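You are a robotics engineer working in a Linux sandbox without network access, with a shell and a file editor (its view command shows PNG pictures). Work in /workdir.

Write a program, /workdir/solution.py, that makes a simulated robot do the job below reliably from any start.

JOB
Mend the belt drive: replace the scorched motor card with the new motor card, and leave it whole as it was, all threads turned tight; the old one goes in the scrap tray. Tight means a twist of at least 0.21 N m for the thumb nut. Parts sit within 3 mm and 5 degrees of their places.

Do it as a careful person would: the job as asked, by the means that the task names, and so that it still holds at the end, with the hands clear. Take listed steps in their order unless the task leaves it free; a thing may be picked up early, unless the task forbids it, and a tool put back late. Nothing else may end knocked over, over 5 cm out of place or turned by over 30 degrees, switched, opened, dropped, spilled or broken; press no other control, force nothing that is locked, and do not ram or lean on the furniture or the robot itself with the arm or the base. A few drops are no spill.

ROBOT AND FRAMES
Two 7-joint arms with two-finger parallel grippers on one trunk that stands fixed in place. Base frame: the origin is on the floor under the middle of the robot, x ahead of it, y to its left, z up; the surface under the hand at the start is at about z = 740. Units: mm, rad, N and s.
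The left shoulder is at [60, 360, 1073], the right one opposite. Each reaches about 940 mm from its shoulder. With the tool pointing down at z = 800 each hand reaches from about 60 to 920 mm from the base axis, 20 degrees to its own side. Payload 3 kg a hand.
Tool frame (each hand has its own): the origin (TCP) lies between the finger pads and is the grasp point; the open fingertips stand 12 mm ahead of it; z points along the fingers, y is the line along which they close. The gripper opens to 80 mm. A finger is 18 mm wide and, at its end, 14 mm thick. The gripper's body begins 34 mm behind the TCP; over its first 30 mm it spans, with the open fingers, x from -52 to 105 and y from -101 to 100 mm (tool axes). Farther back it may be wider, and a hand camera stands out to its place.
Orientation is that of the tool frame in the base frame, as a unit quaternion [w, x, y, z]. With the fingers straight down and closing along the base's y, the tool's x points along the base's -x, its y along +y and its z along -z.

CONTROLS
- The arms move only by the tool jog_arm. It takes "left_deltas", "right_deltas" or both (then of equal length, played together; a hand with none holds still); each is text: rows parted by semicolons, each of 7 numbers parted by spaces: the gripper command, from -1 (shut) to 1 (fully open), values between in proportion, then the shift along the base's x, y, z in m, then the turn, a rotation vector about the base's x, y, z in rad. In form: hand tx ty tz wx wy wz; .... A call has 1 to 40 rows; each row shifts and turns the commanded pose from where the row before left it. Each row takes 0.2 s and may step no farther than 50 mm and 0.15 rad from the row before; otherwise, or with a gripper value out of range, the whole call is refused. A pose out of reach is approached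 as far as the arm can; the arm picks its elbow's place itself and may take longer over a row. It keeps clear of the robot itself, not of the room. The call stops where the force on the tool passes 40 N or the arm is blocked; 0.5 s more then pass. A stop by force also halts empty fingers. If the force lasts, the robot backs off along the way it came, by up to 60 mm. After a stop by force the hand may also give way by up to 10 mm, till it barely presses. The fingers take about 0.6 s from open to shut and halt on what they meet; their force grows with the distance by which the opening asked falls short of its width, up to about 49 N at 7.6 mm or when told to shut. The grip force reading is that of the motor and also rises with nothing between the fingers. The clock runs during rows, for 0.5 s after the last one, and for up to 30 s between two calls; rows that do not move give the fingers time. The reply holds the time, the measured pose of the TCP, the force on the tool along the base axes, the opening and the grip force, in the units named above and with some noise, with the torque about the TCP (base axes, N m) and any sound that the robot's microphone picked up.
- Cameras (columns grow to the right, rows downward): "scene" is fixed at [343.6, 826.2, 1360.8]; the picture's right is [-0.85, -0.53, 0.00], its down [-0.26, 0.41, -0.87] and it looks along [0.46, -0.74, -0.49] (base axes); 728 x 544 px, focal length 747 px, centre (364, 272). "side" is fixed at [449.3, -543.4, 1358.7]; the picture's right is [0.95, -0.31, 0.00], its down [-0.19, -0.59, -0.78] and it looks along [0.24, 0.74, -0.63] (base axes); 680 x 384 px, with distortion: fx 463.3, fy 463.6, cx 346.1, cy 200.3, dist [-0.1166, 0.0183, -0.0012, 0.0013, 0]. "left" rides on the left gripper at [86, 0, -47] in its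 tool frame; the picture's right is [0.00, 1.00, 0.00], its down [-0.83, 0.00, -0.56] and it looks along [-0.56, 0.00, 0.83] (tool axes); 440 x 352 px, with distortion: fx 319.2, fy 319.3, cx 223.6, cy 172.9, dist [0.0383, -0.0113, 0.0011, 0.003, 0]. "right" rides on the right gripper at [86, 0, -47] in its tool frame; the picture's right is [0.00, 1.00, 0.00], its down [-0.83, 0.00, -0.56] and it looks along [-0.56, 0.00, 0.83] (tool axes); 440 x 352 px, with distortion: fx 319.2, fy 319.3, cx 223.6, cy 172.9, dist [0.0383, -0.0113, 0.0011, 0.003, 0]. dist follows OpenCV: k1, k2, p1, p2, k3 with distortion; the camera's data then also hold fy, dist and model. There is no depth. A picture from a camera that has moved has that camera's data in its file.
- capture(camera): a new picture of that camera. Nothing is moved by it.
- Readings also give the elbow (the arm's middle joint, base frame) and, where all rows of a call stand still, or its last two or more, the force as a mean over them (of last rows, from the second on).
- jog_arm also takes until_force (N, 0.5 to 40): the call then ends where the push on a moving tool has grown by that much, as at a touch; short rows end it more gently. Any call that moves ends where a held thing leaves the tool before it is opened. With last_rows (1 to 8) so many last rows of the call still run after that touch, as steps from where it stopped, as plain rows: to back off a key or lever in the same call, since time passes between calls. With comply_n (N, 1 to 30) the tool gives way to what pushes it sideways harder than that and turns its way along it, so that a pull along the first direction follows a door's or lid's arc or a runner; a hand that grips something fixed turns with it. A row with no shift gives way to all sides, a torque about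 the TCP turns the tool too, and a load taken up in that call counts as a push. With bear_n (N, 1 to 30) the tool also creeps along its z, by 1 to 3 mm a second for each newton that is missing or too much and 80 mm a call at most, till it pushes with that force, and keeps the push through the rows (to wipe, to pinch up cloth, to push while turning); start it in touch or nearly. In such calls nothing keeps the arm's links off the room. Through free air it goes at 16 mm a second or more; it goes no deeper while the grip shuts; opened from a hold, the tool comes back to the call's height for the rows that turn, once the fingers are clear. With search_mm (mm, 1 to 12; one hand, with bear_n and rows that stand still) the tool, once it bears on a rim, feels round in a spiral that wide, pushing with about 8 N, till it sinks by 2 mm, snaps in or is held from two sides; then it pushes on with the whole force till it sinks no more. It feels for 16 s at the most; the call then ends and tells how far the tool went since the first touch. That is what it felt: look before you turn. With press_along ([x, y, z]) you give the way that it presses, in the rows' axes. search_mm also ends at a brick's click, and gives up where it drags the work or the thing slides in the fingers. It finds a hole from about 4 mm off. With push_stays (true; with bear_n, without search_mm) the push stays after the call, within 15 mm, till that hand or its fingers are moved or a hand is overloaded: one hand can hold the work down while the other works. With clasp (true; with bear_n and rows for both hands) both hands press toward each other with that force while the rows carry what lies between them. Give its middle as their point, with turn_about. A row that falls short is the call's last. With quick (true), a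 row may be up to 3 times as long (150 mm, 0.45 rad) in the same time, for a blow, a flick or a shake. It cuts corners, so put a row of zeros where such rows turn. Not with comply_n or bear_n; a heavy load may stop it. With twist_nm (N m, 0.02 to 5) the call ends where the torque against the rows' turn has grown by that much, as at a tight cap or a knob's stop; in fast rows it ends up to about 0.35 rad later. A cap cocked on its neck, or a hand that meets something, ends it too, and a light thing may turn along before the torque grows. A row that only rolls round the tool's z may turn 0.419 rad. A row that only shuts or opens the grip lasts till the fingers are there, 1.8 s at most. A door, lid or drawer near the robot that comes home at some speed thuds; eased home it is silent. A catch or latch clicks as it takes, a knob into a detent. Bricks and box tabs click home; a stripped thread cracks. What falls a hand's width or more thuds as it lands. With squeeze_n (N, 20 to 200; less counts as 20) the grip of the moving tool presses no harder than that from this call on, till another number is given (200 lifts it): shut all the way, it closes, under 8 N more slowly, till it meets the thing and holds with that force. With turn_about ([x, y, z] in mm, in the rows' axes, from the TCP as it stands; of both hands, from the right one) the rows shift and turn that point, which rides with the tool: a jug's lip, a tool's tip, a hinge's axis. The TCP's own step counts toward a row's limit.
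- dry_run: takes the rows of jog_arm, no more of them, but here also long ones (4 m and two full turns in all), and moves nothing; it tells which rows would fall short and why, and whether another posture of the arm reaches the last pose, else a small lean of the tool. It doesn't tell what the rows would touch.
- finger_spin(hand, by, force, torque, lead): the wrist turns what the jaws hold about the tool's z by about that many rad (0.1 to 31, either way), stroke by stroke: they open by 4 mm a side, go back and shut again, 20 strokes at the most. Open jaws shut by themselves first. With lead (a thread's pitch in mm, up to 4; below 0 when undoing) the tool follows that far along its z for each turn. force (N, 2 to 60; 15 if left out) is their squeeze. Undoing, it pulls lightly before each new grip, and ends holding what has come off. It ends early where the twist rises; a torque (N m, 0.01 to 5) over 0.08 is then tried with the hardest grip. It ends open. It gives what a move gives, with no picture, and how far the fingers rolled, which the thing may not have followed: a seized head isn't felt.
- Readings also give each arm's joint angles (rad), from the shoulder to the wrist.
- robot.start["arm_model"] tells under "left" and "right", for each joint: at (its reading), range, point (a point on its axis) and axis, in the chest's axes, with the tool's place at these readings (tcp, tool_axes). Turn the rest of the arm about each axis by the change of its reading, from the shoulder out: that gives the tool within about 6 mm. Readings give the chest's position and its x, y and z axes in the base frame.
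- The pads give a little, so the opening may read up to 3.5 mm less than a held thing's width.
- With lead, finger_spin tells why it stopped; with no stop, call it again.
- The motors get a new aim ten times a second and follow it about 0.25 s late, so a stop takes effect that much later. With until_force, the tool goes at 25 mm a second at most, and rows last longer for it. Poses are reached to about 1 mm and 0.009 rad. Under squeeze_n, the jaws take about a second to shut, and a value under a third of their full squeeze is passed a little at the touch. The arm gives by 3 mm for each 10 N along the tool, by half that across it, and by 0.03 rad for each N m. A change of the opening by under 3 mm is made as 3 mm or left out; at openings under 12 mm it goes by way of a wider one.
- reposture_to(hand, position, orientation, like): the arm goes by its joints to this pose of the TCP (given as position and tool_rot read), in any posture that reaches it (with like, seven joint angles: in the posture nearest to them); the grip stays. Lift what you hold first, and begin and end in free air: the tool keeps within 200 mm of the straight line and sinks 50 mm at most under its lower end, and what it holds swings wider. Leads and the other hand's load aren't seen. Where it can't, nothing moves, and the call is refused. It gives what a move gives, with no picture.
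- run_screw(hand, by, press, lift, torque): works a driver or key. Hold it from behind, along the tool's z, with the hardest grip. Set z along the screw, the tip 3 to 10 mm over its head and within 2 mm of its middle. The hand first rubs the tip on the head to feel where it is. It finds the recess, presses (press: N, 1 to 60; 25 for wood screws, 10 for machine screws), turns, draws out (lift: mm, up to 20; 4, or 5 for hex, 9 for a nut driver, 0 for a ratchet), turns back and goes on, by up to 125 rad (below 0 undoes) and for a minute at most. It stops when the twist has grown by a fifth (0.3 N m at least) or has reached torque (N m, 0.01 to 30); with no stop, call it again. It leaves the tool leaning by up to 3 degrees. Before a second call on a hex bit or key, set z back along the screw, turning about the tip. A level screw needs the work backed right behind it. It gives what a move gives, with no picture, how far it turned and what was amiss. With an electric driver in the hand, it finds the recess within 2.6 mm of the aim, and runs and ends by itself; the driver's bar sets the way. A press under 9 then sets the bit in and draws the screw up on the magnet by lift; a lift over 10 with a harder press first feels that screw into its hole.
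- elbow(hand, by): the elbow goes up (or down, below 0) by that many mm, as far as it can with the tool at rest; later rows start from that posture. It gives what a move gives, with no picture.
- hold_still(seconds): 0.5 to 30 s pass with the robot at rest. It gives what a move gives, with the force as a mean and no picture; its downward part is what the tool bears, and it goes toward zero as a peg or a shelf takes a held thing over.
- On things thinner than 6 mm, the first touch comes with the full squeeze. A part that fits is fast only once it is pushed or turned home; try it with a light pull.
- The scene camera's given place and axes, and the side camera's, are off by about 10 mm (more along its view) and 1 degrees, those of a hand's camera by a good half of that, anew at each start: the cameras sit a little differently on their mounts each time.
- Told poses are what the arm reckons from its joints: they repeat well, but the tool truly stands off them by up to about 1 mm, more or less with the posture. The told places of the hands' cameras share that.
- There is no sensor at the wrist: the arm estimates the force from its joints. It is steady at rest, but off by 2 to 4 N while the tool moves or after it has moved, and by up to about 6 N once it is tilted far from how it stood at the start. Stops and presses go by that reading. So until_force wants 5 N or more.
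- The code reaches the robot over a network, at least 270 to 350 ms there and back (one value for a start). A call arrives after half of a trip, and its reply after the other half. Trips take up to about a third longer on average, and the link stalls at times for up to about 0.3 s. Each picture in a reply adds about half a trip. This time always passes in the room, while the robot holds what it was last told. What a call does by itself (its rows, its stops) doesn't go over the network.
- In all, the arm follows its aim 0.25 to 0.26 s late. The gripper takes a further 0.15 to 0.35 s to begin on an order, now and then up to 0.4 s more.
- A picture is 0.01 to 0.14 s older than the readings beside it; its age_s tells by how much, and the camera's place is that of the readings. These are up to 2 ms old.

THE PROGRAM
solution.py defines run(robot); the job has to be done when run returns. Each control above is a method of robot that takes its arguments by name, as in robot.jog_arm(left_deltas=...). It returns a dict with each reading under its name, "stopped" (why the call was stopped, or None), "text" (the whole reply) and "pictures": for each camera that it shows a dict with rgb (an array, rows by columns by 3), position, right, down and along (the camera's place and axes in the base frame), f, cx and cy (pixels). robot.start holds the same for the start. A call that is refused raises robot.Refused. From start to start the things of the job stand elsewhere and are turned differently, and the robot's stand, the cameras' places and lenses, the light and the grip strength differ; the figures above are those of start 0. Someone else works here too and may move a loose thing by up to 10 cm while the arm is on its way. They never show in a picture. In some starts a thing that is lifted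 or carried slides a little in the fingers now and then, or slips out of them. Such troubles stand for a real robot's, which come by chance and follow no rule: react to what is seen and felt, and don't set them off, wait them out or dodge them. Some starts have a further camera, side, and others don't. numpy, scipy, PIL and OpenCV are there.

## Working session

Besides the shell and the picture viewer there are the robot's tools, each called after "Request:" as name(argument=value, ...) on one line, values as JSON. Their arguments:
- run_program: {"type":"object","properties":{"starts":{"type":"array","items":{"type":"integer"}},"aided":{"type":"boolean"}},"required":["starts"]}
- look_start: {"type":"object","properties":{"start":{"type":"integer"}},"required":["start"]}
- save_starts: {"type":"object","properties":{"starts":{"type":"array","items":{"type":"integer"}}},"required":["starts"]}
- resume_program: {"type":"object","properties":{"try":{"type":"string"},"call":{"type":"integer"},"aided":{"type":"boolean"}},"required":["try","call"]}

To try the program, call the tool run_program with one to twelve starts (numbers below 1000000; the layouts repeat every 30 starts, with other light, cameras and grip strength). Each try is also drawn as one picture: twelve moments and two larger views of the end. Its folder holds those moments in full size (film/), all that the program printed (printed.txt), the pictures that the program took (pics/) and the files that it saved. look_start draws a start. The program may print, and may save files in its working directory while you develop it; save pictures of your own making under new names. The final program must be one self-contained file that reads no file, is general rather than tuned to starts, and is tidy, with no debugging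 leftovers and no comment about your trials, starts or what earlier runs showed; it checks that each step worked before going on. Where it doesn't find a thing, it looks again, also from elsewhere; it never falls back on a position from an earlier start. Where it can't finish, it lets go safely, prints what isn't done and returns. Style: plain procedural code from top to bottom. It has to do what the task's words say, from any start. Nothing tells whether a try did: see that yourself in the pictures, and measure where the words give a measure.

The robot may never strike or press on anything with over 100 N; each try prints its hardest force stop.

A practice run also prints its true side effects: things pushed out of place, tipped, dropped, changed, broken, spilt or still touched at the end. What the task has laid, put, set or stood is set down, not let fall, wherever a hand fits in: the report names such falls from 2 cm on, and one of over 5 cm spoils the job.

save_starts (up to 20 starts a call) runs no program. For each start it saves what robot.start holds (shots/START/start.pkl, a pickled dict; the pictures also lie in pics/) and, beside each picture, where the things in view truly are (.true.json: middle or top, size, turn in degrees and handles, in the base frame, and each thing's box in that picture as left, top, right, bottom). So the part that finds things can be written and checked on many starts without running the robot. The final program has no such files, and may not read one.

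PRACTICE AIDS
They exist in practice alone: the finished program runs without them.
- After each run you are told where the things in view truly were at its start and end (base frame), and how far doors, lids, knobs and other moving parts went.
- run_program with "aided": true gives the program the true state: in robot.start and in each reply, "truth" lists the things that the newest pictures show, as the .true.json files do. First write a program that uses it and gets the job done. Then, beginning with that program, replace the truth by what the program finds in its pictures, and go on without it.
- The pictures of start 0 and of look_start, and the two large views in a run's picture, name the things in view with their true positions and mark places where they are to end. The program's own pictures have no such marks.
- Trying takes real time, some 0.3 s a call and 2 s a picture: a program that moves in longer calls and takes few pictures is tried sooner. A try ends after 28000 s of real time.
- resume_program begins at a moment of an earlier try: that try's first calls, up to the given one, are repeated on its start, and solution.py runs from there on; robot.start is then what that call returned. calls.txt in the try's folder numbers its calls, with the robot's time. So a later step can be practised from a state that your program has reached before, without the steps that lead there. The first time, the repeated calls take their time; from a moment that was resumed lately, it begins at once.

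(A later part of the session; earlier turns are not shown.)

```bash
cd /workdir && cat src/d_motion.py src/e_plan.py
```

```text
# ---------------------------------------------------------------- moving the arms

SIDE = {'left': 1, 'right': -1}
REACH = 708.0
CLEAR_HEIGHT = 905.0
link = {}
jaws = {'left': 80, 'right': 80}
held = {'left': None, 'right': None}


class Setback(Exception):
    """A step did not go as it should have."""


def reading(hand, name):
    return link['reading'][f'{hand}_{name}']


def pose_of(hand):
    w, x, y, z = reading(hand, 'tool_rot')
    T = frame(*reading(hand, 'position'))
    T[:3, :3] = Rotation.from_quat([x, y, z, w]).as_matrix()
    return T


def shoulder(hand):
    return np.array([60.0, 360.0 * SIDE[hand], 1073.0])


def bearing(hand, point):
    x, y = np.asarray(point)[:2] - shoulder(hand)[:2]
    return np.degrees(np.arctan2(y, x))


def attitude(hand, T):
    """The tool's lean from straight down, as a rotation vector, and its heading, unwound as the wrist has it."""
    axis = np.cross([0, 0, -1], T[:3, 2])
    lean = axis / max(np.linalg.norm(axis), 1e-9) * np.degrees(np.arccos(np.clip(-T[2, 2], -1, 1)))
    middle = bearing(hand, T[:3, 3]) - 45 * SIDE[hand]
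    return lean, middle + wrap(yaw_of(nudge([0, 0, 0, *-lean]) @ T) + 180 - middle)


def spare_reach(hand, T):
    """How many mm the arm could stretch beyond T; below zero where it does not get there."""
    wrist = T[:3, 3] - 207 * T[:3, 2] - shoulder(hand)
    along = wrist @ T[:3, 2]
    stretch = np.hypot(along, np.linalg.norm(wrist - along * T[:3, 2]) - 88)
    twist = attitude(hand, T)[1] - bearing(hand, T[:3, 3]) + 45 * SIDE[hand]
    return REACH - stretch if stretch > 330 and abs(twist) < 152 else -1000.0


def send(hand, steps, **options):
    """Plays steps of (opening, tool frame) from the present pose. Returns why the arm stopped, if it did."""
    aim = pose_of(hand)
    for first in range(0, len(steps), 40):
        rows = []
        for jaws[hand], T in steps[first:first + 40]:
            shift = np.round(T[:3, 3] - aim[:3, 3], 1)
            turn = np.round(np.radians(turn_between(aim, T)), 3)
            aim = moved(turned(aim, np.degrees(turn)), *shift)
            rows.append(' '.join(f'{v:.4f}' for v in (jaws[hand] / 40 - 1, *shift / 1000, *turn)))
        link['reading'] = link['robot'].jog_arm(**{f'{hand}_deltas': '; '.join(rows)}, **options)
        if link['reading']['stopped']:
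            return link['reading']['stopped']
    return None


def route(hand, stations, pace=45.0, opening=None):
    """Steps from the present pose through the stations, easing in and out of each."""
    A, opening = pose_of(hand), jaws[hand] if opening is None else opening
    steps = [] if opening == jaws[hand] else [(opening, A)]
    for B in stations:
        (lean_a, yaw_a), (lean_b, yaw_b) = attitude(hand, A), attitude(hand, B)
        turn = np.hypot(np.linalg.norm(lean_b - lean_a), yaw_b - yaw_a)
        count = int(max(gap(A, B)[0] / pace, turn / min(pace / 3, 7.5))) + 1
        weights = np.minimum(np.minimum(np.arange(count + 1), np.arange(count, -1, -1)) + 0.5, 1)
        for t in np.cumsum(weights) / weights.sum() if count > 1 else [1.0]:
            T = fingers_down(*(1 - t) * A[:3, 3] + t * B[:3, 3], (1 - t) * yaw_a + t * yaw_b)
            steps.append((opening, turned(T, (1 - t) * lean_a + t * lean_b)))
        A = B
    return steps


def check_hold(hand):
    if held[hand] and reading(hand, 'width') < held[hand]['thing']['width'] - 4:
        thing, grasp, held[hand] = held[hand]['thing'], held[hand]['grasp'], None
        T = pose_of(hand) @ grasp
        thing['pose'] = frame(T[0, 3], T[1, 3], TABLE, yaw_of(T))
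        raise Setback(f"the {thing['name']} slipped out of the fingers")


def go(hand, *stations, pace=45.0, opening=None, slack=10.0):
    """Moves through free air, and makes sure that the hand arrived."""
    stopped = send(hand, route(hand, stations, pace, opening))
    check_hold(hand)
    if stopped:
        raise Setback(f'the {hand} arm was stopped on its way')
    here = pose_of(hand)
    if gap(here, stations[-1])[0] > slack or gap(here, stations[-1])[1] > 5:
        send(hand, route(hand, [moved(here, *(here - stations[-1])[:3, 3])]))
        raise Setback(f'the {hand} arm fell short')


def clear_height(hand, T):
    """The height at which the hand, held as in T, and its load pass over everything on the bench."""
    points = [[0, 0, 25]] + [c for s in HAND for c in s['corners']]
    if held[hand]:
        points += list(apply(held[hand]['grasp'], held[hand]['thing']['shape']['corners']))
    return CLEAR_HEIGHT + T[2, 3] - apply(T, points)[:, 2].min()


def idle_pose(hand):
    return fingers_down(400, 520 * SIDE[hand], 1100)


def travel(hand, T, opening=None):
    """Up to a height that clears the work, across, and down to T; the other hand makes way first."""
    other = 'left' if hand == 'right' else 'right'
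    if gap(T, idle_pose(hand))[0] > 1 and gap(pose_of(other), idle_pose(other))[0] > 30:
        travel(other, idle_pose(other))
    here, pace = pose_of(hand), 35 if held[hand] else 45
    if np.linalg.norm((T - here)[:2, 3]) < 12 and gap(here, T)[1] < 10:
        return go(hand, T, pace=pace, opening=opening)
    height = max(clear_height(hand, here), clear_height(hand, T))
    if here[2, 3] < height - 3 and opening not in (None, jaws[hand]):
        go(hand, at_height(here, height))
    stations = [at_height(S, height) for S in (pose_of(hand), T) if S[2, 3] < height - 3]
    return go(hand, *stations, T, pace=pace, opening=opening)


def settle(hand, T, within=0.8):
    """Steers the measured pose onto T, always from above, so that the joints' play lies as it will further down."""
    go(hand, T, pace=25)
    for _ in range(3):
        if np.linalg.norm((pose_of(hand) - T)[:2, 3]) < within and gap(pose_of(hand), T)[1] < within:
            break
        go(hand, moved(T, z=6), T, pace=6.5)


def feel(hand, rise, force=6.0, pace=5.0):
    """Moves slowly up or down until something pushes back. Tells whether something did."""
    stopped = send(hand, route(hand, [moved(pose_of(hand), z=rise)], pace), until_force=force)
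    check_hold(hand)
    return bool(stopped)


def set_jaws(hand, opening, **options):
    send(hand, [(opening, pose_of(hand))], **options)
    return reading(hand, 'width')


def roll_steps(start, opening, angle, rise=0.0, most=23.0):
    """Steps that roll the tool by the angle, anticlockwise seen from above."""
    count = int(abs(angle) / most) + 1
    return [(opening, moved(start @ frame(yaw=-angle * t), z=rise * t)) for t in np.arange(1, count + 1) / count]


def wrist_angle(hand):
    return np.degrees(reading(hand, 'joint angles')[6])


def photograph(hand, mask_load=True):
    picture = link['robot'].capture(camera=hand)['pictures'][hand]
    return make_view(hand, picture, reading(hand, 'width'), held[hand] if mask_load else None)


def view_from(hand, T):
    travel(hand, T, None if held[hand] else 80)
    return photograph(hand)


def viewpoint(hand, point, distance, turn=0.0):
    """A tool frame from which the camera looks at the point, leaning outward as far as the reach asks."""
    side = bearing(hand, point)
    for farther, lean in product((0, 60, 120, 200), range(0, 50, 5)):
        T = frame(yaw=side) @ frame(pitch=-lean) @ fingers_down(yaw=turn, pitch=10)
        T = moved(T, *(point - apply(T @ MOUNT, [0, 0, distance + farther])))
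        if spare_reach(hand, T) > 8 and T[2, 3] > clear_height(hand, T) - 30:
            return T
    raise Setback(f'the {hand} hand cannot look there')


# ---------------------------------------------------------------- a map of the bench, and plans made on it

CELL = 4.0
GRID = np.stack(np.meshgrid(np.arange(380, 1200, CELL), np.arange(-660, 900, CELL), TABLE, indexing='ij'), -1)[:, :, 0]
bare, strange = np.zeros((2, *GRID.shape[:2]), bool)


def cells(points):
    at = np.round((points[..., :2] - GRID[0, 0, :2]) / CELL).astype(int)
    return np.clip(at[..., 0], 0, bare.shape[0] - 1), np.clip(at[..., 1], 0, bare.shape[1] - 1)


def grown(image, margin):
    size = 2 * int(round(margin / CELL)) + 1
    return cv2.dilate(image.astype(np.float32), cv2.getStructuringElement(cv2.MORPH_ELLIPSE, (size, size)))


def chart(view, things):
    """Notes where the picture shows the bare bench, and where it shows something other than these things."""
    seen = apply(inv(camera(view)), GRID)
    uv = pixels(view, seen)
    ok = open_to_view(view, uv, 3) & (seen[..., 2] > 50)
    known = np.any([render(view, t['shape'], inv(camera(view)) @ t['pose']) < 255 for t in things], 0)
    known = cv2.dilate(known.astype(np.uint8), np.ones((21, 21), np.uint8)) > 0
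    column, row = np.round(uv[ok]).astype(int).T
    green = view['colours'][row, column] == GREEN
    bare[ok] |= green
    strange[ok] |= ~green & ~known[row, column]
    for t in things:
        bare[grown(footprint(t['shape']['solids'], t['pose']), 16) > 0] = True


def footprint(solids, T):
    mask = np.zeros(bare.shape, np.uint8)
    rows, columns = cells(apply(T, np.concatenate([s['corners'] for s in solids])))
    return cv2.fillConvexPoly(mask, cv2.convexHull(np.c_[columns, rows].astype(np.int32)), 1) > 0


def relief(placed):
    """Heights over the bench with these (solids, pose) on it. What is not known is taken to rise steeply."""
    behind_edge = GRID[..., 0] > GRID[bare][:, 0].min() + 40
    heights = np.minimum(np.cumsum(strange & ~bare & behind_edge, 0) * 3 * CELL, 270) * (strange & ~bare)
    for solids, T in placed:
        for s in solids:
            heights = np.maximum(heights, footprint([s], T) * (apply(T, s['corners'])[:, 2].max() - TABLE))
    return heights


def lattice(solids, spacing=14.0):
    """Points that fill the solids' boxes."""
    boxes = [(s['corners'].min(0), s['corners'].max(0)) for s in solids]
    axes = [[np.linspace(a, b, int((b - a) / spacing) + 2) for a, b in zip(*ends)] for ends in boxes]
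    return np.concatenate([np.stack(np.meshgrid(*a), -1).reshape(-1, 3) for a in axes])


def fingers(opening):
    return box(0, 0, 18, opening + 28, -12, 12, DARK)


HAND_POINTS = lattice(HAND)


def hand_clear(T, heights):
    points = apply(T, HAND_POINTS)
    return (points[:, 2] - TABLE > heights[cells(points)] + 5).all()


def hand_fits(hand, T, heights, spare=4.0):
    return spare_reach(hand, T) > spare and hand_clear(T, heights)


def standing(*things):
    return [(t['shape']['solids'], t['pose']) for t in things]


def grips(thing):
    return [thing['grip'], frame(yaw=180) @ thing['grip']]


def between(A, B, t):
    return frame(*(1 - t) * A[:3, 3] + t * B[:3, 3], yaw_of(A) + t * wrap(yaw_of(B) - yaw_of(A)))


def plan_carry(start, end, others):
    """Stations along which the drive passes, just above the bench, without meeting anything."""
    blocked = (grown(relief(others), 8) > 0) & ~(grown(footprint(BASE, start) | footprint(BASE, end), 4) > 0)
    outline = lattice([box(0, 0, 180, 122, 0, 0, LIGHT)], 8)
    (x0, y0), (x1, y1) = start[:2, 3], end[:2, 3]
    ways = [[]] + [[frame(x + back, y, TABLE, yaw_of(T))] for back in (0, -40)
                   for x, y in ((x1, y0), (x0, y1), ((x0 + x1) / 2, (y0 + y1) / 2)) for T in (start, end)]
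    for way in ways:
        stations = [start] + way + [end]
        poses = [between(A, B, t) for A, B in zip(stations, stations[1:]) for t in np.linspace(0, 1, 15)]
        if not any(blocked[cells(apply(T, outline))].any() for T in poses):
            return stations[1:]
    return None


def plan_laying(hand, grasp, heights):
    """The tool frame at which the held card leans with its foot on the tray's floor, and how far it slants."""
    choices = product((0, 8, 16, 24), (25, 32, 18), (0, 12, -12), (0, 15, -15), (0, 180), (0, 180), (1, -1))
    for slant, lean, skew, along, side, flip, sign in choices:
        if (skew and along) or (sign < 0 and not slant):
            continue
        lift = 4 + 68.5 * np.sin(np.radians(slant))
        foot = tray['pose'] @ frame(yaw=side + skew) @ frame(along, 33, lift, roll=lean)
        T = foot @ frame(yaw=flip, pitch=sign * slant) @ inv(grasp)
        if hand_fits(hand, T, heights) and hand_clear(T @ frame(z=-30), heights):
            return T, slant
    return None, 90


def plan_scrapping(W):
    """The hand and grip that take the old card from the drive at W to the tray, with the laying and its slant."""
    heights = grown(relief([(CLOSED, W)] + standing(holder)), 16)
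    plans = [(hand, grip, *plan_laying(hand, inv(grip), heights)) for hand, grip in zip(SIDE, grips(old_card))
             if spare_reach(hand, W @ old_card['seat'] @ grip) > 15]
    return min(plans, key=lambda plan: plan[3])


def pinch_on_tab():
    """A grip on the ends of the new card's tab, in the holder's frame, leaning only as far as the reach asks."""
    pinches = []
    for back, skew, lean in product((2, 5, 8), (0, 7, -7), range(20, 56, 5)):
        corner = 12 * np.cos(np.radians(lean)) + 9 * np.sin(np.radians(lean))
        pinches.append(fingers_down(0, -back, HOLDER_Z + 60.5 + corner, 90 + skew, -lean))
    return max(pinches, key=lambda pinch: min(spare_reach('left', holder['pose'] @ pinch), 7))


def card_within_reach(H, heights, spare):
    return any(hand_fits('left', H @ frame(z=HOLDER_Z) @ grip, heights, spare) for grip in grips(new_card))


def plan_fetch(heights):
    """Where the holder has to stand for the new card to be taken from above."""
    H, pinch = holder['pose'], pinch_on_tab()
    if card_within_reach(H, heights, 8):
        return H
    outline = lattice(HOLDER[:1], 8)
    toward = wrap(bearing('left', H[:3, 3]) - yaw_of(H) - 90)
    headings = sorted((-15, -8, 0, 8, 15), key=lambda a: abs(a - toward))
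    for distance, heading in product(range(30, 190, 10), headings):
        T = H @ frame(yaw=heading) @ frame(y=-distance) @ frame(yaw=-heading)
        if (card_within_reach(T, heights, 18) and not heights[cells(apply(T, outline))].any()
                and hand_clear(T @ pinch, heights) and hand_clear(H @ pinch, heights)):
            return T
    return None


def plan_push(home, heights):
    """Tool frames between which the open fingertips push the empty holder as near to home as the arm reaches."""
    H, pushes = holder['pose'], []
    leans = [(90, -lean) for lean in (0, 12, 22)] + [(-90, lean) for lean in (12, 22, 32)]
    for skew, (yaw, pitch) in product((0, 8, -8), leans):
        sine, cosine = abs(np.sin(np.radians(pitch))), np.cos(np.radians(pitch))
        pusher = frame(yaw=skew) @ fingers_down(0, -24 - 12 * sine - 9 * cosine, 2.5 + 12 * cosine + 9 * sine, yaw, pitch)
        start = H @ frame(y=-16) @ pusher
        for share in np.arange(1, 0.15, -0.05):
            end = between(H, home, share) @ pusher
            if hand_fits('left', start, heights) and hand_fits('left', end, heights):
                pushes.append((share, start, end))
                break
    return max(pushes, key=lambda push: push[0], default=(0, None, None))[1:]


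def fill_bench(W, fetched, laying, margin, spread):
    """For each part a hand, a grip that also suits its seat in the drive at W, and a place on the bare bench."""
    placed, plans = [(CLOSED, W), (holder['shape']['solids'], fetched)] + standing(tray), []
    shadow = [dict(corners=apply(laying, s['corners']) * [1, 1, 0] + [0, 0, TABLE + 1]) for s in HAND]
    elbow_room = [([cylinder(0, 0, 120, 0, 1, OTHER)], fetched), (shadow, np.eye(4))]
    ground = grown(~bare, 12) == 0
    places = GRID[::3, ::3][ground[::3, ::3]]
    places = places[np.argsort(places[:, 0] + spread * np.abs(places[:, 1] - W[1, 3]))]
    for thing in PARKING_ORDER:
        heights = relief(placed + elbow_room if thing is cover else placed)
        free, heights = ground & (grown(heights, margin) == 0), grown(heights, 14)
        options = ((hand, grip, T) for hand in thing['hands'] for grip in grips(thing)
                   if spare_reach(hand, W @ thing['seat'] @ grip) > 10
                   for T in free_poses(floor_space(thing, grip), places, free)
                   if hand_fits(hand, T @ grip, heights, 25))
        plans.append(next(options, None))
        if plans[-1] is None:
            return None
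        _, grip, T = plans[-1]
        placed.append((thing['shape']['solids'] + floor_space(thing, grip), T))
    return plans


def plan_parking(W, fetched, laying, margins):
    """Fills the bench from the drive outward, or else from its ends inward, with the widest margin that fits."""
    tries = (fill_bench(W, fetched, laying, margin, spread) for margin in margins for spread in (0.3, -0.3))
    return next(filter(None, tries), None)


def floor_space(thing, grip):
    """What the thing and the open fingers round it cover, as a low slab."""
    corners = np.r_[thing['shape']['corners'], apply(grip, fingers(thing['opening'])['corners'])]
    low, high = corners.min(0)[:2], corners.max(0)[:2]
    return [box(*(low + high) / 2, *(high - low), 0, 1, OTHER)]


def free_poses(solids, places, free):
    outline, yaws = lattice(solids, 10), (-90, 0, -45, -135, 180, 45)
    places = places[free[cells(places)]]
    fits = [free[cells(places[:, None] + apply(frame(yaw=yaw), outline))].all(1) for yaw in yaws]
    return (frame(*places[i], yaws[k]) for i, k in np.argwhere(np.transpose(fits)))


def plan_work_spot():
    """A place for the drive within easy reach that leaves room for all the rest of the job."""
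    ground = (grown(~bare, 12) == 0) & (grown(relief(standing(holder, tray)), 20) == 0)
    outline = lattice(BASE, 8)
    spots = []
    for y, yaw in product(range(-80, 300, 20), (-90, -70, -110)):
        row = (frame(x, y, TABLE, yaw) for x in range(560, 780, 8))
        spots += islice((W for W in row if ground[cells(apply(W, outline))].all()), 0, 9, 4)
    spots = [W for W in spots if all(spare_reach('left', W @ t['seat'] @ t['grip']) > 15 for t in nuts + [new_card])]
    spots.sort(key=lambda W: W[0, 3] + 0.3 * abs(W[1, 3] - 40) + 2 * abs(yaw_of(W) + 90))
    best, least_slant = None, 90
    for margin in (16, 10):
        for W in spots:
            fetched = plan_fetch(grown(relief([(CLOSED, W)] + standing(tray)), margin))
            if fetched is None or plan_carry(drive['pose'], W, standing(holder, tray)) is None:
                continue
            laying, slant = plan_scrapping(W)[2:]
            if slant < least_slant and plan_parking(W, fetched, laying, [margin]):
                best, least_slant = W, slant
            if least_slant <= 8:
                break
        if best is not None:
            return best
    raise Setback('there is no room on the bench to work on the drive')
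```

```bash
cd /workdir && cat src/f_handle.py
```

```text
# ---------------------------------------------------------------- finding things

SURE = 0.45
SURVEY = [('right', fingers_down(470, -200, 1150)), ('left', fingers_down(470, 520, 1150)),
          ('left', fingers_down(680, 330, 1130, 0, 15)), ('left', fingers_down(470, 150, 1150))]
SECOND_SURVEY = [('left', fingers_down(620, 0, 1150, 0, 10)), ('left', fingers_down(640, 560, 1130, -20, 10)),
                 ('right', fingers_down(640, -120, 1130, 20, 10)), ('right', fingers_down(560, -420, 1130, 0, 5))]


def middle_of(thing):
    corners = thing['shape']['corners']
    return apply(whereabouts(thing), (corners.min(0) + corners.max(0)) / 2)


def recognise(view, thing):
    """Looks for the thing close to where it is believed to be, and notes its exact pose."""
    T, quality = search(view, thing['shape'], [thing['pose']], 10)
    if quality > SURE:
        thing['pose'] = T
    return quality > SURE


def seek(views, thing):
    """Looks for the thing anywhere in the pictures. Labels are taken to face the robot."""
    size = np.ptp(thing['shape']['corners'], axis=0)
    heading = -90 if thing['pose'] is None else yaw_of(thing['pose'])
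    twins = [whereabouts(t) for t in THINGS if t is not thing and t['name'] == thing['name']]
    best, best_quality = None, SURE - 0.1
    for view in views:
        for point in blobs(view, thing['colours'], TABLE + size[2] / 2, 0.2 * size[0] * size[1], 3 * size @ size)[:5]:
            guesses = [frame(*point[:2], TABLE, heading + a) for a in range(0, thing['period'], 15)]
            T, quality = search(view, thing['shape'], guesses, 40)
            if quality > best_quality and all(np.linalg.norm((T - S)[:2, 3]) > 15 for S in twins):
                best, best_quality = T, quality
    if best is not None:
        thing['pose'] = frame(*best[:3, 3], heading + wrap(yaw_of(best) - heading, thing['period']))
    return best is not None


def find(hand, thing):
    """Looks for a thing that is not where it should be: first round there, then all over the bench."""
    nearby = [] if thing['pose'] is None else [(hand, viewpoint(hand, middle_of(thing), 340, a)) for a in (0, 60, -60)]
    for eye, T in nearby + SECOND_SURVEY + SURVEY:
        if seek([view_from(eye, T)], thing):
            return
    raise Setback(f"the {thing['name']} is not to be seen")


def inspect(hand, thing, station):
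    """Measures the thing from the tool frame that station() gives, following it if it has moved."""
    for _ in range(4):
        before = thing['pose']
        view = view_from(hand, station())
        if not recognise(view, thing):
            find(hand, thing)
        elif gap(before, thing['pose'])[0] < 14:
            return view
    raise Setback(f"the {thing['name']} cannot be made out")


def look_over(hand, thing, distance=270):
    return inspect(hand, thing, lambda: viewpoint(hand, middle_of(thing), distance))


def calibrate_camera(hand):
    """Finds the camera's true seat on the hand from three views of the closed drive."""
    for turns in ((0, 70, -70), (-35, 35, -100)):
        views, poses = [], []
        for turn in turns:
            view = view_from(hand, viewpoint(hand, middle_of(drive), 240, turn * SIDE[hand]))
            T, quality = fit_free([view], drive['shape'], search(view, drive['shape'], [drive['pose']], 30)[0])
            if quality > 0.7:
                views, poses = views + [view], poses + [T]
        if len(views) == 3:
            T, quality = calibrate(views, drive['shape'], poses)
            if quality > 0.8:
                drive['pose'], calibrated[hand] = at_height(T, TABLE), True
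                return
        mount_error[hand] = np.eye(4)
        find(hand, drive)
    raise Setback(f'the {hand} camera could not be calibrated')


# ---------------------------------------------------------------- picking and placing

GRASP_DOUBT = (4, 0.8, 2, 0.5, 4, 1)
OFFSETS = [(0, 0), (0, 0)] + [r * np.array([np.cos(a), np.sin(a)]) for r in (1.2, 2.4)
                              for a in np.radians([0, 180, 90, 270, 45, 225, 135, 315])]


def hover(hand, T):
    return at_height(T, max(T[2, 3] + 90, clear_height(hand, T) if T[2, 3] > TABLE + 60 else 0))


def reach_for(hand, thing, grip):
    """Brings the open fingers round the thing."""
    view = inspect(hand, thing['on'] or thing, lambda: hover(hand, whereabouts(thing) @ grip))
    T = whereabouts(thing)
    if thing['on']:
        closer, quality = fit_resting([view], thing['shape'], T, (2, 1.5, 1))
        T = closer if quality > 0.6 and gap(T, closer)[0] < 3 else T
    goal = frame(*T[:3, 3], yaw_of(whereabouts(thing))) @ grip
    go(hand, moved(goal, z=60), opening=thing['opening'])
    settle(hand, moved(goal, z=22))
    feel(hand, goal[2, 3] - pose_of(hand)[2, 3])
    if pose_of(hand)[2, 3] > goal[2, 3] + 4:
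        raise Setback(f"the fingers did not get round the {thing['name']}")
    return T


def grasp(hand, thing, grip, T):
    """Shuts the fingers on the thing that stands at T."""
    width = set_jaws(hand, 0, squeeze_n=thing['squeeze'])
    if abs(width - thing['width']) > 3:
        set_jaws(hand, thing['opening'])
        raise Setback(f"the fingers missed the {thing['name']}")
    x, _, z = (inv(pose_of(hand)) @ T - inv(grip))[:3, 3]
    slide = np.array([x, 0, z, 0, 0, 0])
    held[hand] = dict(thing=thing, grip=grip, slide=slide, grasp=nudge(slide) @ inv(grip))


def pick(hand, thing, grip):
    grasp(hand, thing, grip, reach_for(hand, thing, grip))
    if feel(hand, thing['entry'] if thing['on'] else 10, 22):
        let_go(hand)
        raise Setback(f"the {thing['name']} does not come away")
    rest_on(thing, None)


def measure_grasp(hand):
    """Sees how the load lies in the fingers."""
    hold, view = held[hand], photograph(hand, mask_load=False)

    def place(view, x):
        return inv(MOUNT @ mount_error[hand]) @ nudge(x) @ inv(hold['grip'])

    fits = [fit([view], hold['thing']['shape'], place, GRASP_DOUBT, reaches, hold['slide'])
            for reaches in ((2, 1.5, 1), (7, 5, 4, 3, 2, 1))]
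    slide, quality = fits[1] if fits[1][1] > fits[0][1] + 0.05 else fits[0]
    if quality > SURE:
        hold.update(slide=slide, grasp=nudge(slide) @ inv(hold['grip']))


def lower(hand, target, entry=10.0, rests=0.0, offsets=OFFSETS[:2]):
    """Lowers the load onto the target, feeling round for its way in where it is caught too high."""
    hold = held[hand]
    goal = target @ inv(hold['grasp'])
    travel(hand, at_height(goal, clear_height(hand, goal)))
    for offset in offsets:
        measure_grasp(hand)
        goal = target @ frame(*offset) @ inv(hold['grasp'])
        settle(hand, moved(goal, z=entry), 0.45)
        feel(hand, goal[2, 3] + rests - 2 - pose_of(hand)[2, 3])
        if pose_of(hand)[2, 3] < goal[2, 3] + rests + 2.5:
            return
        go(hand, moved(goal, z=entry), pace=10)
    raise Setback(f"the {hold['thing']['name']} does not go down into its place")


def let_go(hand):
    """Opens the fingers where they are and lifts them clear."""
    hold, held[hand] = held[hand], None
    T = pose_of(hand) @ hold['grasp']
    hold['thing']['pose'] = frame(T[0, 3], T[1, 3], TABLE, yaw_of(T))
    set_jaws(hand, hold['thing']['opening'], squeeze_n=200)
    go(hand, moved(pose_of(hand), z=40), pace=15)


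def draw_back():
    """After a setback, lifts both hands straight up until they are clear."""
    for hand in SIDE:
        here = pose_of(hand)
        if held[hand] and held[hand]['thing'] is drive:
            set_drive_down(hand)
        elif here[2, 3] < clear_height(hand, here) - 5:
            feel(hand, clear_height(hand, here) - here[2, 3], 25)


def persist(step, *arguments):
    """Runs a step, and again after each setback."""
    for attempts_left in range(4, -1, -1):
        try:
            return step(*arguments)
        except (Setback, link['robot'].Refused) as trouble:
            if not attempts_left:
                raise
            print(f'Trying again: {trouble}.')
            with suppress(Setback):
                draw_back()
```

```bash
cd /workdir && cat src/g_job.py; cat dev/wrap.py; cat dev/build.sh; cat dev/off.py
```

```text
# ---------------------------------------------------------------- the steps of the job

STROKE = 298.0
WRIST_MIDDLE = -45.0
THREAD_PITCH = 1.0


def survey():
    views = [view_from(hand, T) for hand, T in SURVEY]
    for thing in (drive, holder, tray):
        if not seek(views, thing):
            find('left', thing)
    hand = 'left' if spare_reach('left', drive['pose'] @ drive['grip']) > 5 else 'right'
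    calibrate_camera(hand)
    for thing in (holder, tray):
        seek(views, thing)
    for view in views:
        chart(view, (drive, holder, tray))


def set_drive_down(hand):
    feel(hand, -32, 22, pace=2)
    let_go(hand)


def carry_drive(end):
    """Carries the closed drive by its handle, just above the bench."""
    def spare(choice):
        return min(spare_reach(choice[0], T @ choice[1]) for T in (drive['pose'], end))

    if gap(drive['pose'], end)[0] < 15 and gap(drive['pose'], end)[1] < 5:
        return
    hand, grip = max(product(SIDE, grips(drive)), key=lambda choice: min(spare(choice), 10))
    if not calibrated[hand]:
        calibrate_camera(hand)
    start = reach_for(hand, drive, grip)
    drive.setdefault('home', start)
    stations = plan_carry(start, end, standing(holder, tray))
    if stations is None:
        raise Setback('there is no free way for the drive')
    grasp(hand, drive, grip, start)
    rest_height = pose_of(hand)[2, 3]
    for _ in range(4):
        if pose_of(hand)[2, 3] < rest_height + 5:
            go(hand, at_height(pose_of(hand), rest_height + 11), pace=3, slack=20)
    for T in stations:
        go(hand, at_height(T @ grip, rest_height + 8), pace=10, slack=15)
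    set_drive_down(hand)
    look_over(hand, drive, 240)
    if gap(drive['pose'], end)[0] > 15:
        raise Setback('the drive is not where it was to stand')


def fetch_holder():
    """Draws the holder nearer by the new card's tab until the card can be taken from above."""
    look_over('left', holder)
    for _ in range(8):
        start, pinch = holder['pose'], pinch_on_tab()
        target = plan_fetch(grown(relief(standing(*on_bench(holder))), 10))
        if target is start:
            return
        if target is None:
            break
        longest = 110 if pinch[1, 3] > -3 else 35  # a pinch at the tab's edge lets the holder rock
        target, goal = between(start, target, min(1, longest / gap(start, target)[0])), start @ pinch
        travel('left', moved(goal, z=30), 54)
        settle('left', moved(goal, z=20))
        feel('left', goal[2, 3] - pose_of('left')[2, 3])
        if 28 < set_jaws('left', 0, squeeze_n=200) < 35:
            go('left', target @ pinch, pace=6)
            holder['pose'] = target
        set_jaws('left', 54)
        go('left', moved(pose_of('left'), z=30), pace=10)
        look_over('left', holder)
        holder['drawn'] = holder.get('drawn', 0) + (holder['pose'] - start)[:2, 3]
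    raise Setback('the new card is out of reach')


def return_holder():
    """Pushes the empty holder back by as much as it was drawn."""
    if 'drawn' not in holder:
        return
    look_over('left', holder)
    home = holder.setdefault('home', moved(holder['pose'], *-holder['drawn']))
    for _ in range(3):
        start, end = plan_push(home, grown(relief(standing(drive, tray)), 10))
        if start is None or gap(holder['pose'], home)[0] < 20:
            break
        travel('left', moved(start, z=25), 80)
        if feel('left', start[2, 3] - pose_of('left')[2, 3]):
            go('left', moved(pose_of('left'), z=2))
        send('left', route('left', [at_height(end, pose_of('left')[2, 3])], 5), until_force=15)
        holder['pose'] = moved(holder['pose'], *(pose_of('left') - start)[:2, 3]) @ frame(y=-16)
        go('left', moved(pose_of('left'), *(start - end)[:2, 3] * 0.1, 30), pace=10)
        look_over('left', holder)
    if gap(holder['pose'], home)[0] > 45:
        raise Setback('the card holder is not back in its place')


def on_bench(but=None):
    return [t for t in THINGS if t['on'] is None and t is not but and t is not old_card]


def allot_parking():
    laying = plan_scrapping(drive['pose'])[2]
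    plans = laying is not None and plan_parking(drive['pose'], holder['pose'], laying, (32, 16, 10, 6))
    if not plans:
        raise Setback('there is no room on the bench for the parts')
    for thing, plan in zip(PARKING_ORDER, plans):
        thing['parking'] = plan


def wind_back(hand, nut, to_angle):
    """Opens the fingers round the nut and rolls the wrist to that angle."""
    here = pose_of(hand)
    steps = [(nut['opening'], here)] + roll_steps(here, nut['opening'], to_angle - wrist_angle(hand))
    if send(hand, steps):
        raise Setback('the fingers caught on the nut')


def stroke(hand, nut, angle, squeeze, **options):
    """Shuts the fingers on the nut and turns it, following the thread."""
    here = pose_of(hand)
    steps = [(0, here)] + roll_steps(here, 0, angle, THREAD_PITCH * angle / 360, options.pop('most', 23))
    stopped = send(hand, steps, squeeze_n=squeeze, **options)
    if abs(reading(hand, 'width') - nut['width']) > 3:
        raise Setback('the fingers lost the nut')
    return stopped


def undo_nut(hand, nut, grip):
    """Turns the nut until a light pull takes it off its stud."""
    T = reach_for(hand, nut, grip)
    for count in range(1, 14):
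        wind_back(hand, nut, WRIST_MIDDLE - STROKE / 2)
        stroke(hand, nut, STROKE, 200)
        if count >= 8:
            before = pose_of(hand)
            if not feel(hand, 12, 8):
                held[hand] = dict(thing=nut, grip=grip, slide=np.zeros(6), grasp=inv(grip))
                return rest_on(nut, None)
            go(hand, before)
    raise Setback('the thumb nut does not come off')


def tighten_nut(hand, nut):
    """Runs the nut down in a grip too light to harm the thread, then turns it against the twist."""
    for count in range(1, 14):
        wind_back(hand, nut, WRIST_MIDDLE + STROKE / 2)
        if count <= 8:
            stroke(hand, nut, -STROKE, 20)
        elif stroke(hand, nut, -60, 200, most=3, twist_nm=0.3):
            stroke(hand, nut, -6, 200, most=2)
            return
    raise Setback('the thumb nut does not come tight')


def park(thing):
    """Takes the part off the drive, or from wherever it has got to, and sets it on its place on the bench."""
    hand, grip, spot = thing['parking']
    if held[hand] is None:
        (undo_nut if thing['on'] is drive and thing['name'] == 'thumb nut' else pick)(hand, thing, grip)
    lower(hand, spot)
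    let_go(hand)


def check_seated(hand, thing, grip):
    view = inspect(hand, drive, lambda: hover(hand, whereabouts(thing) @ grip))
    T, quality = fit_free([view], thing['shape'], whereabouts(thing), (3, 3, 3, 2, 2, 2), (3, 2, 1.5, 1))
    return quality > SURE and gap(T, whereabouts(thing))[0] < 3


def bring_in(hand, thing, grip):
    """Measures the seat with an empty hand, then fetches the part and lowers it in."""
    if held[hand] is None:
        inspect(hand, drive, lambda: hover(hand, drive['pose'] @ thing['seat'] @ grip))
        pick(hand, thing, grip)
    lower(hand, drive['pose'] @ thing['seat'], thing['entry'], thing['rests'], OFFSETS)


def refit(thing):
    hand, grip, _ = thing['parking']
    if held[hand]:
        park(thing)
    if thing['on'] is None:
        bring_in(hand, thing, grip)
        let_go(hand)
        rest_on(thing, drive)
    check_seated(hand, thing, grip)


def refit_nut(nut):
    hand, grip, _ = nut['parking']
    if held[hand]:
        park(nut)
    if nut['on'] is None:
        bring_in(hand, nut, grip)
        go(hand, moved(pose_of(hand), z=-1.5))
        stroke(hand, nut, WRIST_MIDDLE - STROKE / 2 - wrist_angle(hand), 200)
        held[hand] = None
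        rest_on(nut, drive)
    else:
        reach_for(hand, nut, grip)
    tighten_nut(hand, nut)
    set_jaws(hand, nut['opening'])
    go(hand, moved(pose_of(hand), z=40), pace=15)
    check_seated(hand, nut, grip)


def scrap_old_card():
    """Pulls the old card, leans it into the tray and lets it sink onto the floor on the opening fingers."""
    hand, grip = plan_scrapping(drive['pose'])[:2]
    if held[hand] is None:
        pick(hand, old_card, grip)
    look_over(hand, tray, 320)
    measure_grasp(hand)
    T = plan_laying(hand, held[hand]['grasp'], grown(relief(standing(*on_bench(tray))), 10))[0]
    if T is None:
        raise Setback('the scrap tray is out of reach')
    travel(hand, moved(T, z=30))
    feel(hand, T[2, 3] - 2 - pose_of(hand)[2, 3])
    if pose_of(hand)[2, 3] > T[2, 3] + 8:
        raise Setback('the scorched card does not reach the floor of the tray')
    held[hand], here = None, pose_of(hand)
    send(hand, [(opening, here) for opening in range(16, 81, 8)])
    go(hand, here @ frame(z=-30), pace=5)
    look_over(hand, tray)


def fit_new_card():
    """Lowers the new card onto its connector and presses it home with the shut fingertips."""
    if new_card['on'] is not drive:
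        source = whereabouts(new_card)
        grip = max(grips(new_card), key=lambda g: min(spare_reach('left', T @ g)
                                                      for T in (source, drive['pose'] @ new_card['seat'])))
        bring_in('left', new_card, grip)
        let_go('left')
        rest_on(new_card, drive)
    home = whereabouts(new_card) @ fingers_down(z=84.4)
    travel('left', moved(home, z=20), 0)
    for force in (22, 28):
        feel('left', home[2, 3] - 16 - pose_of('left')[2, 3], force, pace=2)
        if 'snap' in link['reading']['text'] or pose_of('left')[2, 3] < home[2, 3] + 1:
            go('left', moved(home, z=40), pace=15)
            check_seated('left', new_card, new_card['grip'])
            return
        go('left', moved(home, z=10), pace=15)
    raise Setback('the new card does not go home')


def set_up():
    carry_drive(plan_work_spot())
    for hand in SIDE:
        if not calibrated[hand]:
            calibrate_camera(hand)


def run(robot):
    link.update(robot=robot, reading=robot.start)
    steps = [('find the drive, the new card and the tray', survey),
             ('bring the drive within reach', set_up),
             ('bring the new card within reach', fetch_holder),
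             ('find room for the parts', allot_parking)]
    steps += [(f"take off the {t['name']}", park, t) for t in CASING]
    steps += [('put the scorched card in the tray', scrap_old_card), ('fit the new card', fit_new_card)]
    steps += [(f"refit the {t['name']}", refit_nut if t['name'] == 'thumb nut' else refit, t) for t in CASING[::-1]]
    steps += [('put the card holder back', return_holder), ('put the drive back', lambda: carry_drive(drive['home']))]
    try:
        while steps:
            persist(*steps[0][1:])
            steps.pop(0)
    except (Setback, robot.Refused) as trouble:
        print(f'Giving up: {trouble}. Not done: ' + '; '.join(step[0] for step in steps) + '.')
    for hand in SIDE:
        travel(hand, idle_pose(hand))


# ---- development wrapper (not part of the final program)
import pickle as _pk, time as _time, sys as _sys, traceback as _tb
np.set_printoptions(precision=2, suppress=True, linewidth=220)
_L = dict(n=0, t0=_time.time(), file=None, truth=[], calls=0, goal={}, t=0)
def _log(*a):
    if _L['file'] is None: _L['file'] = open('log.txt', 'w')
    print(*a, file=_L['file'], flush=True)
def _show(T):
    if T is None: return 'None'
    e = Rotation.from_matrix(T[:3, :3]).as_euler('ZYX', degrees=True)
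    return '(%.1f %.1f %.1f|%.1f %.1f %.1f)' % (*T[:3, 3], *e)
def _who(k=2):
    f = _sys._getframe(k); out = []
    while f and len(out) < 5:
        if not f.f_code.co_name.startswith(('_', '<')) and f.f_code.co_name not in ('send', 'run', 'call', 'photograph', 'persist', 'view_from') and f.f_globals is globals(): out.append(f.f_code.co_name)
        f = f.f_back
    return '<'.join(out[:3])
def _state():
    return dict(things=[dict({k: v for k, v in t.items() if k in ('pose', 'home', 'parking', 'name', 'drawn', 'tight')}, on=t['on'] and t['on']['name']) for t in THINGS],
                mount=dict(mount_error), calibrated=dict(calibrated), jaws=dict(jaws),
                held={h: v and dict(v, thing=[t is v['thing'] for t in THINGS].index(True)) for h, v in held.items()})
class _Robot:
    def __init__(s, r): s.r = r; s.start = r.start; s.Refused = r.Refused
    def __getattr__(s, name):
        def call(**kw):
            try: r = getattr(s.r, name)(**kw)
            except s.Refused as e: _log('REFUSED', name, e, _who()); raise
            _L['calls'] += 1
            if name == 'capture':
                _L['n'] += 1; h = kw['camera']
                _pk.dump(dict(pic=r['pictures'][h], hand=h, truth=r.get('truth'), who=_who(), opening=link['reading'].get(h + '_width'), state=_state()), open('p%03d.pkl' % _L['n'], 'wb'))
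                _L['truth'] = r.get('truth') or []
                _log('#%d PIC %d %s' % (_L['calls'], _L['n'], h), _who())
            elif 'time_s' in r:
                h = kw.get('hand') or ('left' if 'left_deltas' in kw else 'right')
                ex = [l[:150].replace('the force on the tool changed by as much as was asked', 'FORCE').replace("; the commanded pose now lies on the row's line", '') for l in r['text'].split('\n') if not l.startswith(('left_', 'right_', 'time_s', 'chest', 'stops so')) and 'joints allow' not in l]
                link['reading'] = r; _L['t'] = r['time_s']
                P = pose_of(h); lean, yaw = attitude(h, P); G = _L['goal'].get(h, P)
                _log('#%d %.0f/%.0f %s %s' % (_L['calls'], r['time_s'], _time.time() - _L['t0'], h[0], _who()), r[h + '_position'], 'y%.0f l%.0f' % (yaw, np.linalg.norm(lean)),
                     'e %.1f %.1f %.1f|%.1f %.1f %.1f' % (*(P - G)[:3, 3], *turn_between(G, P)), 'F %.0f %.0f %.0f' % tuple(r[h + '_ft_force']), 'Tz', r[h + '_torque'][2], 'w', r[h + '_width'], r[h + '_finger_force'],
                     'j%.0f' % wrist_angle(h), ex or '')
            return r
        return call
def _truth(*names):
    for t in _L['truth']:
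        if not names or any(n in t['name'] for n in names): _log('     TRUE', t['name'], t.get('centre', t.get('top')), t.get('yaw'), t.get('tilt'), t.get('foot_top_z'))
def _spy(name, after=None, before=None):
    f = globals()[name]
    def _g(*a, **k):
        if before: before(*a, **k)
        r = f(*a, **k)
        if after: after(r, *a, **k)
        return r
    _g.__name__ = name
    globals()[name] = _g
_TN = {'drive': 'chassis', 'card holder': 'holder', 'scrap tray': 'scrap', 'scorched card': 'scorched', 'new card': 'motor card', 'air filter': 'filter', 'fan plate': 'plate', 'card comb': 'comb', 'thumb nut': 'nut', 'cover': 'cover'}
def _setgoal(hand, steps, **k): _L['goal'][hand] = steps[-1][1]
_spy('send', before=_setgoal)
def _fit_after(r, *a, **k): _L['fit'] = r; _L.setdefault('fits', []).append(r)
_spy('fit', _fit_after)
def _like_after(r, *a, **k): _L['like'] = r
_spy('likeness', _like_after)
def _rec(r, view, thing):
    _log('   recognise', thing['name'], r, _show(thing['pose']), 'edge %.2f like %.2f share %.2f' % (_L['fit'][1], *_L['like'])); _truth(_TN[thing['name']])
_spy('recognise', _rec)
_spy('seek', lambda r, v, t: _log('   seek', t['name'], r, _show(t['pose'])))
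def _mg(r, hand):
    _log('   grasp', held[hand]['thing']['name'], held[hand]['slide'], ['%.2f' % f[1] for f in _L['fits'][-2:]], _show(pose_of(hand) @ held[hand]['grasp'])); _truth(_TN[held[hand]['thing']['name']])
_spy('measure_grasp', _mg)
_spy('grasp', lambda r, h, t, g, T: _log('   took', t['name'], _show(T), held[h]['slide']))
_spy('calibrate', lambda r, v, *a: _log('   calibrate', _show(mount_error[v[0]['hand']]), _show(r[0]), '%.2f' % r[1]))
def _cs(r, h, t, g): _log('   seated', t['name'], r, _L['fit'][0], '%.2f' % _L['fit'][1]); _truth(_TN[t['name']])
_spy('check_seated', _cs)
_spy('plan_work_spot', lambda r: _log('   work spot', _show(r)))
def _step(step, *a):
    _L['step'] = _L.get('step', -1) + 1
    _log('==== STEP %d %s %s t=%.0f call=%d' % (_L['step'], step.__name__, a[0]['name'] if a and isinstance(a[0], dict) else '', _L['t'], _L['calls']))
    _pk.dump(dict(_state(), bare=bare, strange=strange, call=_L['calls']), open('state%02d.pkl' % _L['step'], 'wb'))
_spy('persist', before=_step)
_print = print
def print(*a, **k):
    _print(*a, **k)
    if 'file' not in k: _log('!!!!', *a)
_run = run
def run(robot):
    try: _run(_Robot(robot))
    except Exception: _log(_tb.format_exc()); raise
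    finally: _print('sim %.0f real %.0f calls %d pics %d' % (_L['t'], _time.time() - _L['t0'], _L['calls'], _L['n']))
def _apply_state(S):
    byname = {t['name']: t for t in THINGS}
    for t, d in zip(THINGS, S['things']):
        t.update({k: v for k, v in d.items() if k != 'on'}); t['on'] = d['on'] and byname[d['on']]
    rest_on(cover, cover['on']); mount_error.update(S['mount']); calibrated.update(S['calibrated']); jaws.update(S['jaws'])
    for h, v in S['held'].items(): held[h] = v and dict(v, thing=THINGS[v['thing']])
    if 'bare' in S: bare[:], strange[:] = S['bare'], S['strange']
def _restore(robot, path):
    link.update(robot=robot, reading=robot.start); S = _pk.load(open('/workdir/runs/' + path, 'rb')); _apply_state(S); _L['calls'] = S.get('call', 0)
cd /workdir; cat src/[a-g]_*.py dev/wrap.py "$@" > solution.py; python -c "exec(open('solution.py').read())"
exec(open('/workdir/dev/s4.py').read())
_w=open('/workdir/dev/wrap.py').read(); exec(_w[_w.index('def _apply_state'):_w.index('def _restore')])
def st(run,k): _apply_state(pickle.load(open(f'/workdir/runs/{run}/state{k:02d}.pkl','rb')))
def pv(run,n,mask=True):
    p=pickle.load(open(f'/workdir/runs/{run}/p{n:03d}.pkl','rb')); _apply_state(p['state'])
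    v=make_view(p['hand'],p['pic'],p['opening'],held[p['hand']] if mask else None); v['p']=p['pic']; v['rec']=p; return v
```

```bash
cd /workdir && cat dev/s4.py; cat dev/mock.py; cat dev/slides.py; ls runs/016_start59 | head -80; cat runs/016_start59/printed.txt
```

```text
exec(open('/workdir/dev/s3.py').read())
def poly(im,solids,T,col):
    for s in solids:
        p=apply(T,s['corners']); q=(p[:,:2]-GRID[0,0,:2])/CELL*2
        cv2.polylines(im,[cv2.convexHull(np.round(q[:,::-1]).astype('i4'))],True,col,1)
def plan_all(s):
    t0=time.time()
    try: W=plan_work_spot()
    except Setback as e: print(s,e); W=None
    h=relief(standing(holder,tray)); im=np.stack([h*.9,bare*90+h*0,h*.9],-1).astype('u1'); im=cv2.resize(im,None,fx=2,fy=2,interpolation=cv2.INTER_NEAREST)
    poly(im,BASE,drive['pose'],(100,100,255))
    if W is not None:
        t1=time.time()-t0
        F=plan_fetch(grown(relief([(CLOSED,W)]+standing(tray)),12)); pinch=None if F is holder["pose"] else pinch_on_tab()
        lh,_,L,slant=plan_scrapping(W)
        sp32=plan_parking(W,F,L,[32]); sp=sp32 or plan_parking(W,F,L,[16,10])
        print(s,'W',W[:2,3],round(yaw_of(W)),'via',len(plan_carry(drive['pose'],W,standing(holder,tray)))-1,'drag %.0f'%gap(F,holder['pose'])[0],None if pinch is None else '%.0f'%np.linalg.norm(attitude('left',pinch)[0]),'slant',slant,lh,bool(sp32),''.join(p[0][0] for p in sp or []),'%.1fs'%t1)
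        poly(im,BASE,W,(255,255,255)); poly(im,HOLDER[:1],F,(0,255,255)); poly(im,HAND[:2],L,(255,128,0))
        if pinch is not None: poly(im,HAND[:2],F@pinch,(0,128,255))
        for t,(hh,g,T) in zip(PARKING_ORDER,sp or []): poly(im,t['shape']['solids'][:1],T,(255,255,0) if hh=='left' else (255,0,0))
    im=np.ascontiguousarray(im[::-1,::-1][60:350,40:740]); cv2.putText(im,str(s),(5,20),0,.7,(255,255,255),2)
    return im
if sys.argv[0].endswith('s4.py'):
  ims=[]
  for s in (31,32,33,34,35,37,38,41,42,51,52,59):
    run=f'013_start{s}'; bare[:]=0; strange[:]=0
    V=[lp(run,n) for n in (1,2,3,4)]
    drive['pose']=seek(V,Mc,[STEEL],840,9000)[0]; holder['pose']=seek(V,Mh,[BLUE],780,1500)[0]; tray['pose']=seek(V,Mt,[RED],752,6000)[0]
    for v in V: chart(v,[drive,holder,tray])
    ims.append(plan_all(s))
  save(ims,3)
# kinematic mock: catches Python errors in the flow
import sys,glob,pickle,os
src=''.join(open(f).read() for f in sorted(glob.glob('/workdir/src/[a-g]_*.py'))); exec(compile(src,'src','exec'))
_w=open('/workdir/dev/wrap.py').read(); exec(_w[_w.index('def _apply_state'):_w.index('def _restore')])
run_name=sys.argv[1] if len(sys.argv)>1 else '014_start0'
PIC=pickle.load(open(f'/workdir/runs/{run_name}/p001.pkl','rb'))['pic']
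class R:
    class Refused(Exception): pass
    def __init__(s):
        s.T={h:idle_pose(h) for h in SIDE}; s.w={h:80 for h in SIDE}; s.j={h:0.0 for h in SIDE}; s.t=0; s.n=0; s.start=s.read(None)
    def read(s,stopped):
        r=dict(stopped=stopped,text='snap',time_s=s.t)
        for h,T in s.T.items():
            x,y,z,w=Rotation.from_matrix(T[:3,:3]).as_quat()
            r.update({h+'_position':list(T[:3,3]),h+'_tool_rot':[w,x,y,z],h+'_width':s.w[h],h+'_joint angles':[0]*6+[np.radians(s.j[h])],h+'_ft_force':[0,0,0],h+'_torque':[0,0,0],h+'_finger_force':30})
        return r
    def jog_arm(s,**k):
        h='left' if 'left_deltas' in k else 'right'; rows=[list(map(float,r.split())) for r in k[h+'_deltas'].split(';')]; assert len(rows)<=40
        s.n+=1; s.t+=0.9
        for g,*d in rows:
            d=np.array(d); assert np.linalg.norm(d[:3])<=.0501 and abs(g)<=1,(d,g)
            roll=abs(d[3:]@s.T[h][:3,2])/max(np.linalg.norm(d[3:]),1e-9)>.999
            assert np.linalg.norm(d[3:])<=(.419 if roll else .1501),d
            s.T[h]=moved(turned(s.T[h],np.degrees(d[3:])),*d[:3]*1000); s.j[h]+=np.degrees(d[5]); s.t+=.2
            if spare_reach(h,s.T[h])<0 and not roll: print('   out of reach',h,s.T[h][:3,3].round(),round(spare_reach(h,s.T[h])),sys._getframe(3).f_code.co_name)
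            w=(g+1)*40
            if w<1 and s.w[h]>(held[h]['thing']['width'] if held[h] else -1)+.01:
                f=sys._getframe(); w=0
                while f:
                    if f.f_code.co_name in('grasp','stroke'): w=(f.f_locals.get('thing') or f.f_locals.get('nut'))['width']; break
                    if f.f_code.co_name=='fetch_holder': w=31.5; break
                    f=f.f_back
                s.w[h]=max(w,0) if s.w[h]>w+5 or w else s.w[h]
            elif w>=1: s.w[h]=w
        return s.read('twist' if 'twist_nm' in k else None)
    def capture(s,camera):
        C=s.T[camera]@MOUNT; s.t+=.5
        return dict(pictures={camera:dict(PIC,right=C[:3,0],down=C[:3,1],along=C[:3,2],position=C[:3,3])})
    def hold_still(s,seconds): s.t+=seconds+.4; return s.read(None)
def survey():
    _apply_state(pickle.load(open(f'/workdir/runs/{run_name}/state01.pkl','rb'))); calibrated.update(left=True,right=True)
def search(view,shape,guesses,radius,keep=3): return guesses[0],0.9
_fit=fit
def fit(views,shape,place,sigma,reaches=(1,),x=None):
    _fit(views,shape,place,sigma,reaches[-1:],x); return (np.zeros(len(sigma)) if x is None else x),0.9
_lk=likeness
def likeness(view,shape,T): _lk(view,shape,T); return 0.8,1.0
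_p=persist
def persist(step,*a):
    r=link['robot']; print('%5.0f %4d'%(r.t,r.n),step.__name__,a[0]['name'] if a and isinstance(a[0],dict) else ''); return _p(step,*a)
if len(sys.argv)>2: exec(open(sys.argv[2]).read())
r=R(); run(r); print('end',r.t,r.n)
exec(open('/workdir/dev/off.py').read())
import os
TN={'drive': 'chassis','scorched card': 'scorched', 'new card': 'motor card', 'air filter': 'filter', 'fan plate': 'plate', 'card comb': 'comb', 'thumb nut': 'nut', 'cover': 'cover'}
MID={'drive':70.5,'scorched card':36.3,'new card':36.3,'air filter':7,'fan plate':10.5,'card comb':9.6,'thumb nut':8.5,'cover':54}
for run in sorted(glob.glob('/workdir/runs/'+sys.argv[1]+'_start*')):
    print(os.path.basename(run)); last=None
    for f in sorted(glob.glob(run+'/p*.pkl')):
        p=pickle.load(open(f,'rb')); hold=p['state']['held'][p['hand']]
        if not hold or not p['truth']: continue
        t=THINGS[hold['thing']]; P=p['pic']; told=np.eye(4); told[:3]=np.c_[P['right'],P['down'],P['along'],P['position']]; tool=told@inv(MOUNT)
        c=apply(tool@inv(hold['grip']),[0,0,MID[t['name']]])
        cand=[x for x in p['truth'] if TN[t['name']] in x['name'] and 'centre' in x]
        if not cand: continue
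        x=min(cand,key=lambda x:np.linalg.norm(np.array(x['centre'])-c)); d=tool[:3,:3].T@(np.array(x['centre'])-c)
        if t is last and len(sys.argv)<3 and np.linalg.norm(d-dl)<1.5: continue
        last,dl=t,d
        print('  ',f[-8:-4],p['hand'][0],'%-14s'%t['name'],'true slide (tool)',d.round(1),'tilt',x['tilt'],'believed',hold['slide'][:3].round(1),'w',p['opening'])
calls.txt
film
film.png
log.txt
p001.pkl
p002.pkl
p003.pkl
p004.pkl
p005.pkl
p006.pkl
p007.pkl
p008.pkl
p009.pkl
p010.pkl
p011.pkl
p012.pkl
p013.pkl
p014.pkl
p015.pkl
p016.pkl
p017.pkl
p018.pkl
p019.pkl
p020.pkl
p021.pkl
p022.pkl
p023.pkl
p024.pkl
p025.pkl
p026.pkl
p027.pkl
p028.pkl
p029.pkl
p030.pkl
p031.pkl
p032.pkl
p033.pkl
p034.pkl
p035.pkl
p036.pkl
p037.pkl
p038.pkl
p039.pkl
p040.pkl
p041.pkl
p042.pkl
p043.pkl
p044.pkl
p045.pkl
p046.pkl
p047.pkl
p048.pkl
p049.pkl
p050.pkl
p051.pkl
p052.pkl
p053.pkl
p054.pkl
p055.pkl
p056.pkl
p057.pkl
p058.pkl
p059.pkl
p060.pkl
p061.pkl
p062.pkl
p063.pkl
p064.pkl
p065.pkl
p066.pkl
p067.pkl
p068.pkl
p069.pkl
p070.pkl
p071.pkl
p072.pkl
p073.pkl
p074.pkl
p075.pkl
p076.pkl
Trying again: the drive is not to be seen.
Trying again: the drive is not to be seen.
Trying again: the right arm fell short.
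Trying again: the right arm fell short.
Giving up: the right arm fell short. Not done: refit the card comb; refit the card comb; refit the fan plate; refit the air filter; refit the cover; refit the thumb nut; refit the thumb nut; put the card holder back; put the drive back.
sim 842 real 1773 calls 351 pics 76
```

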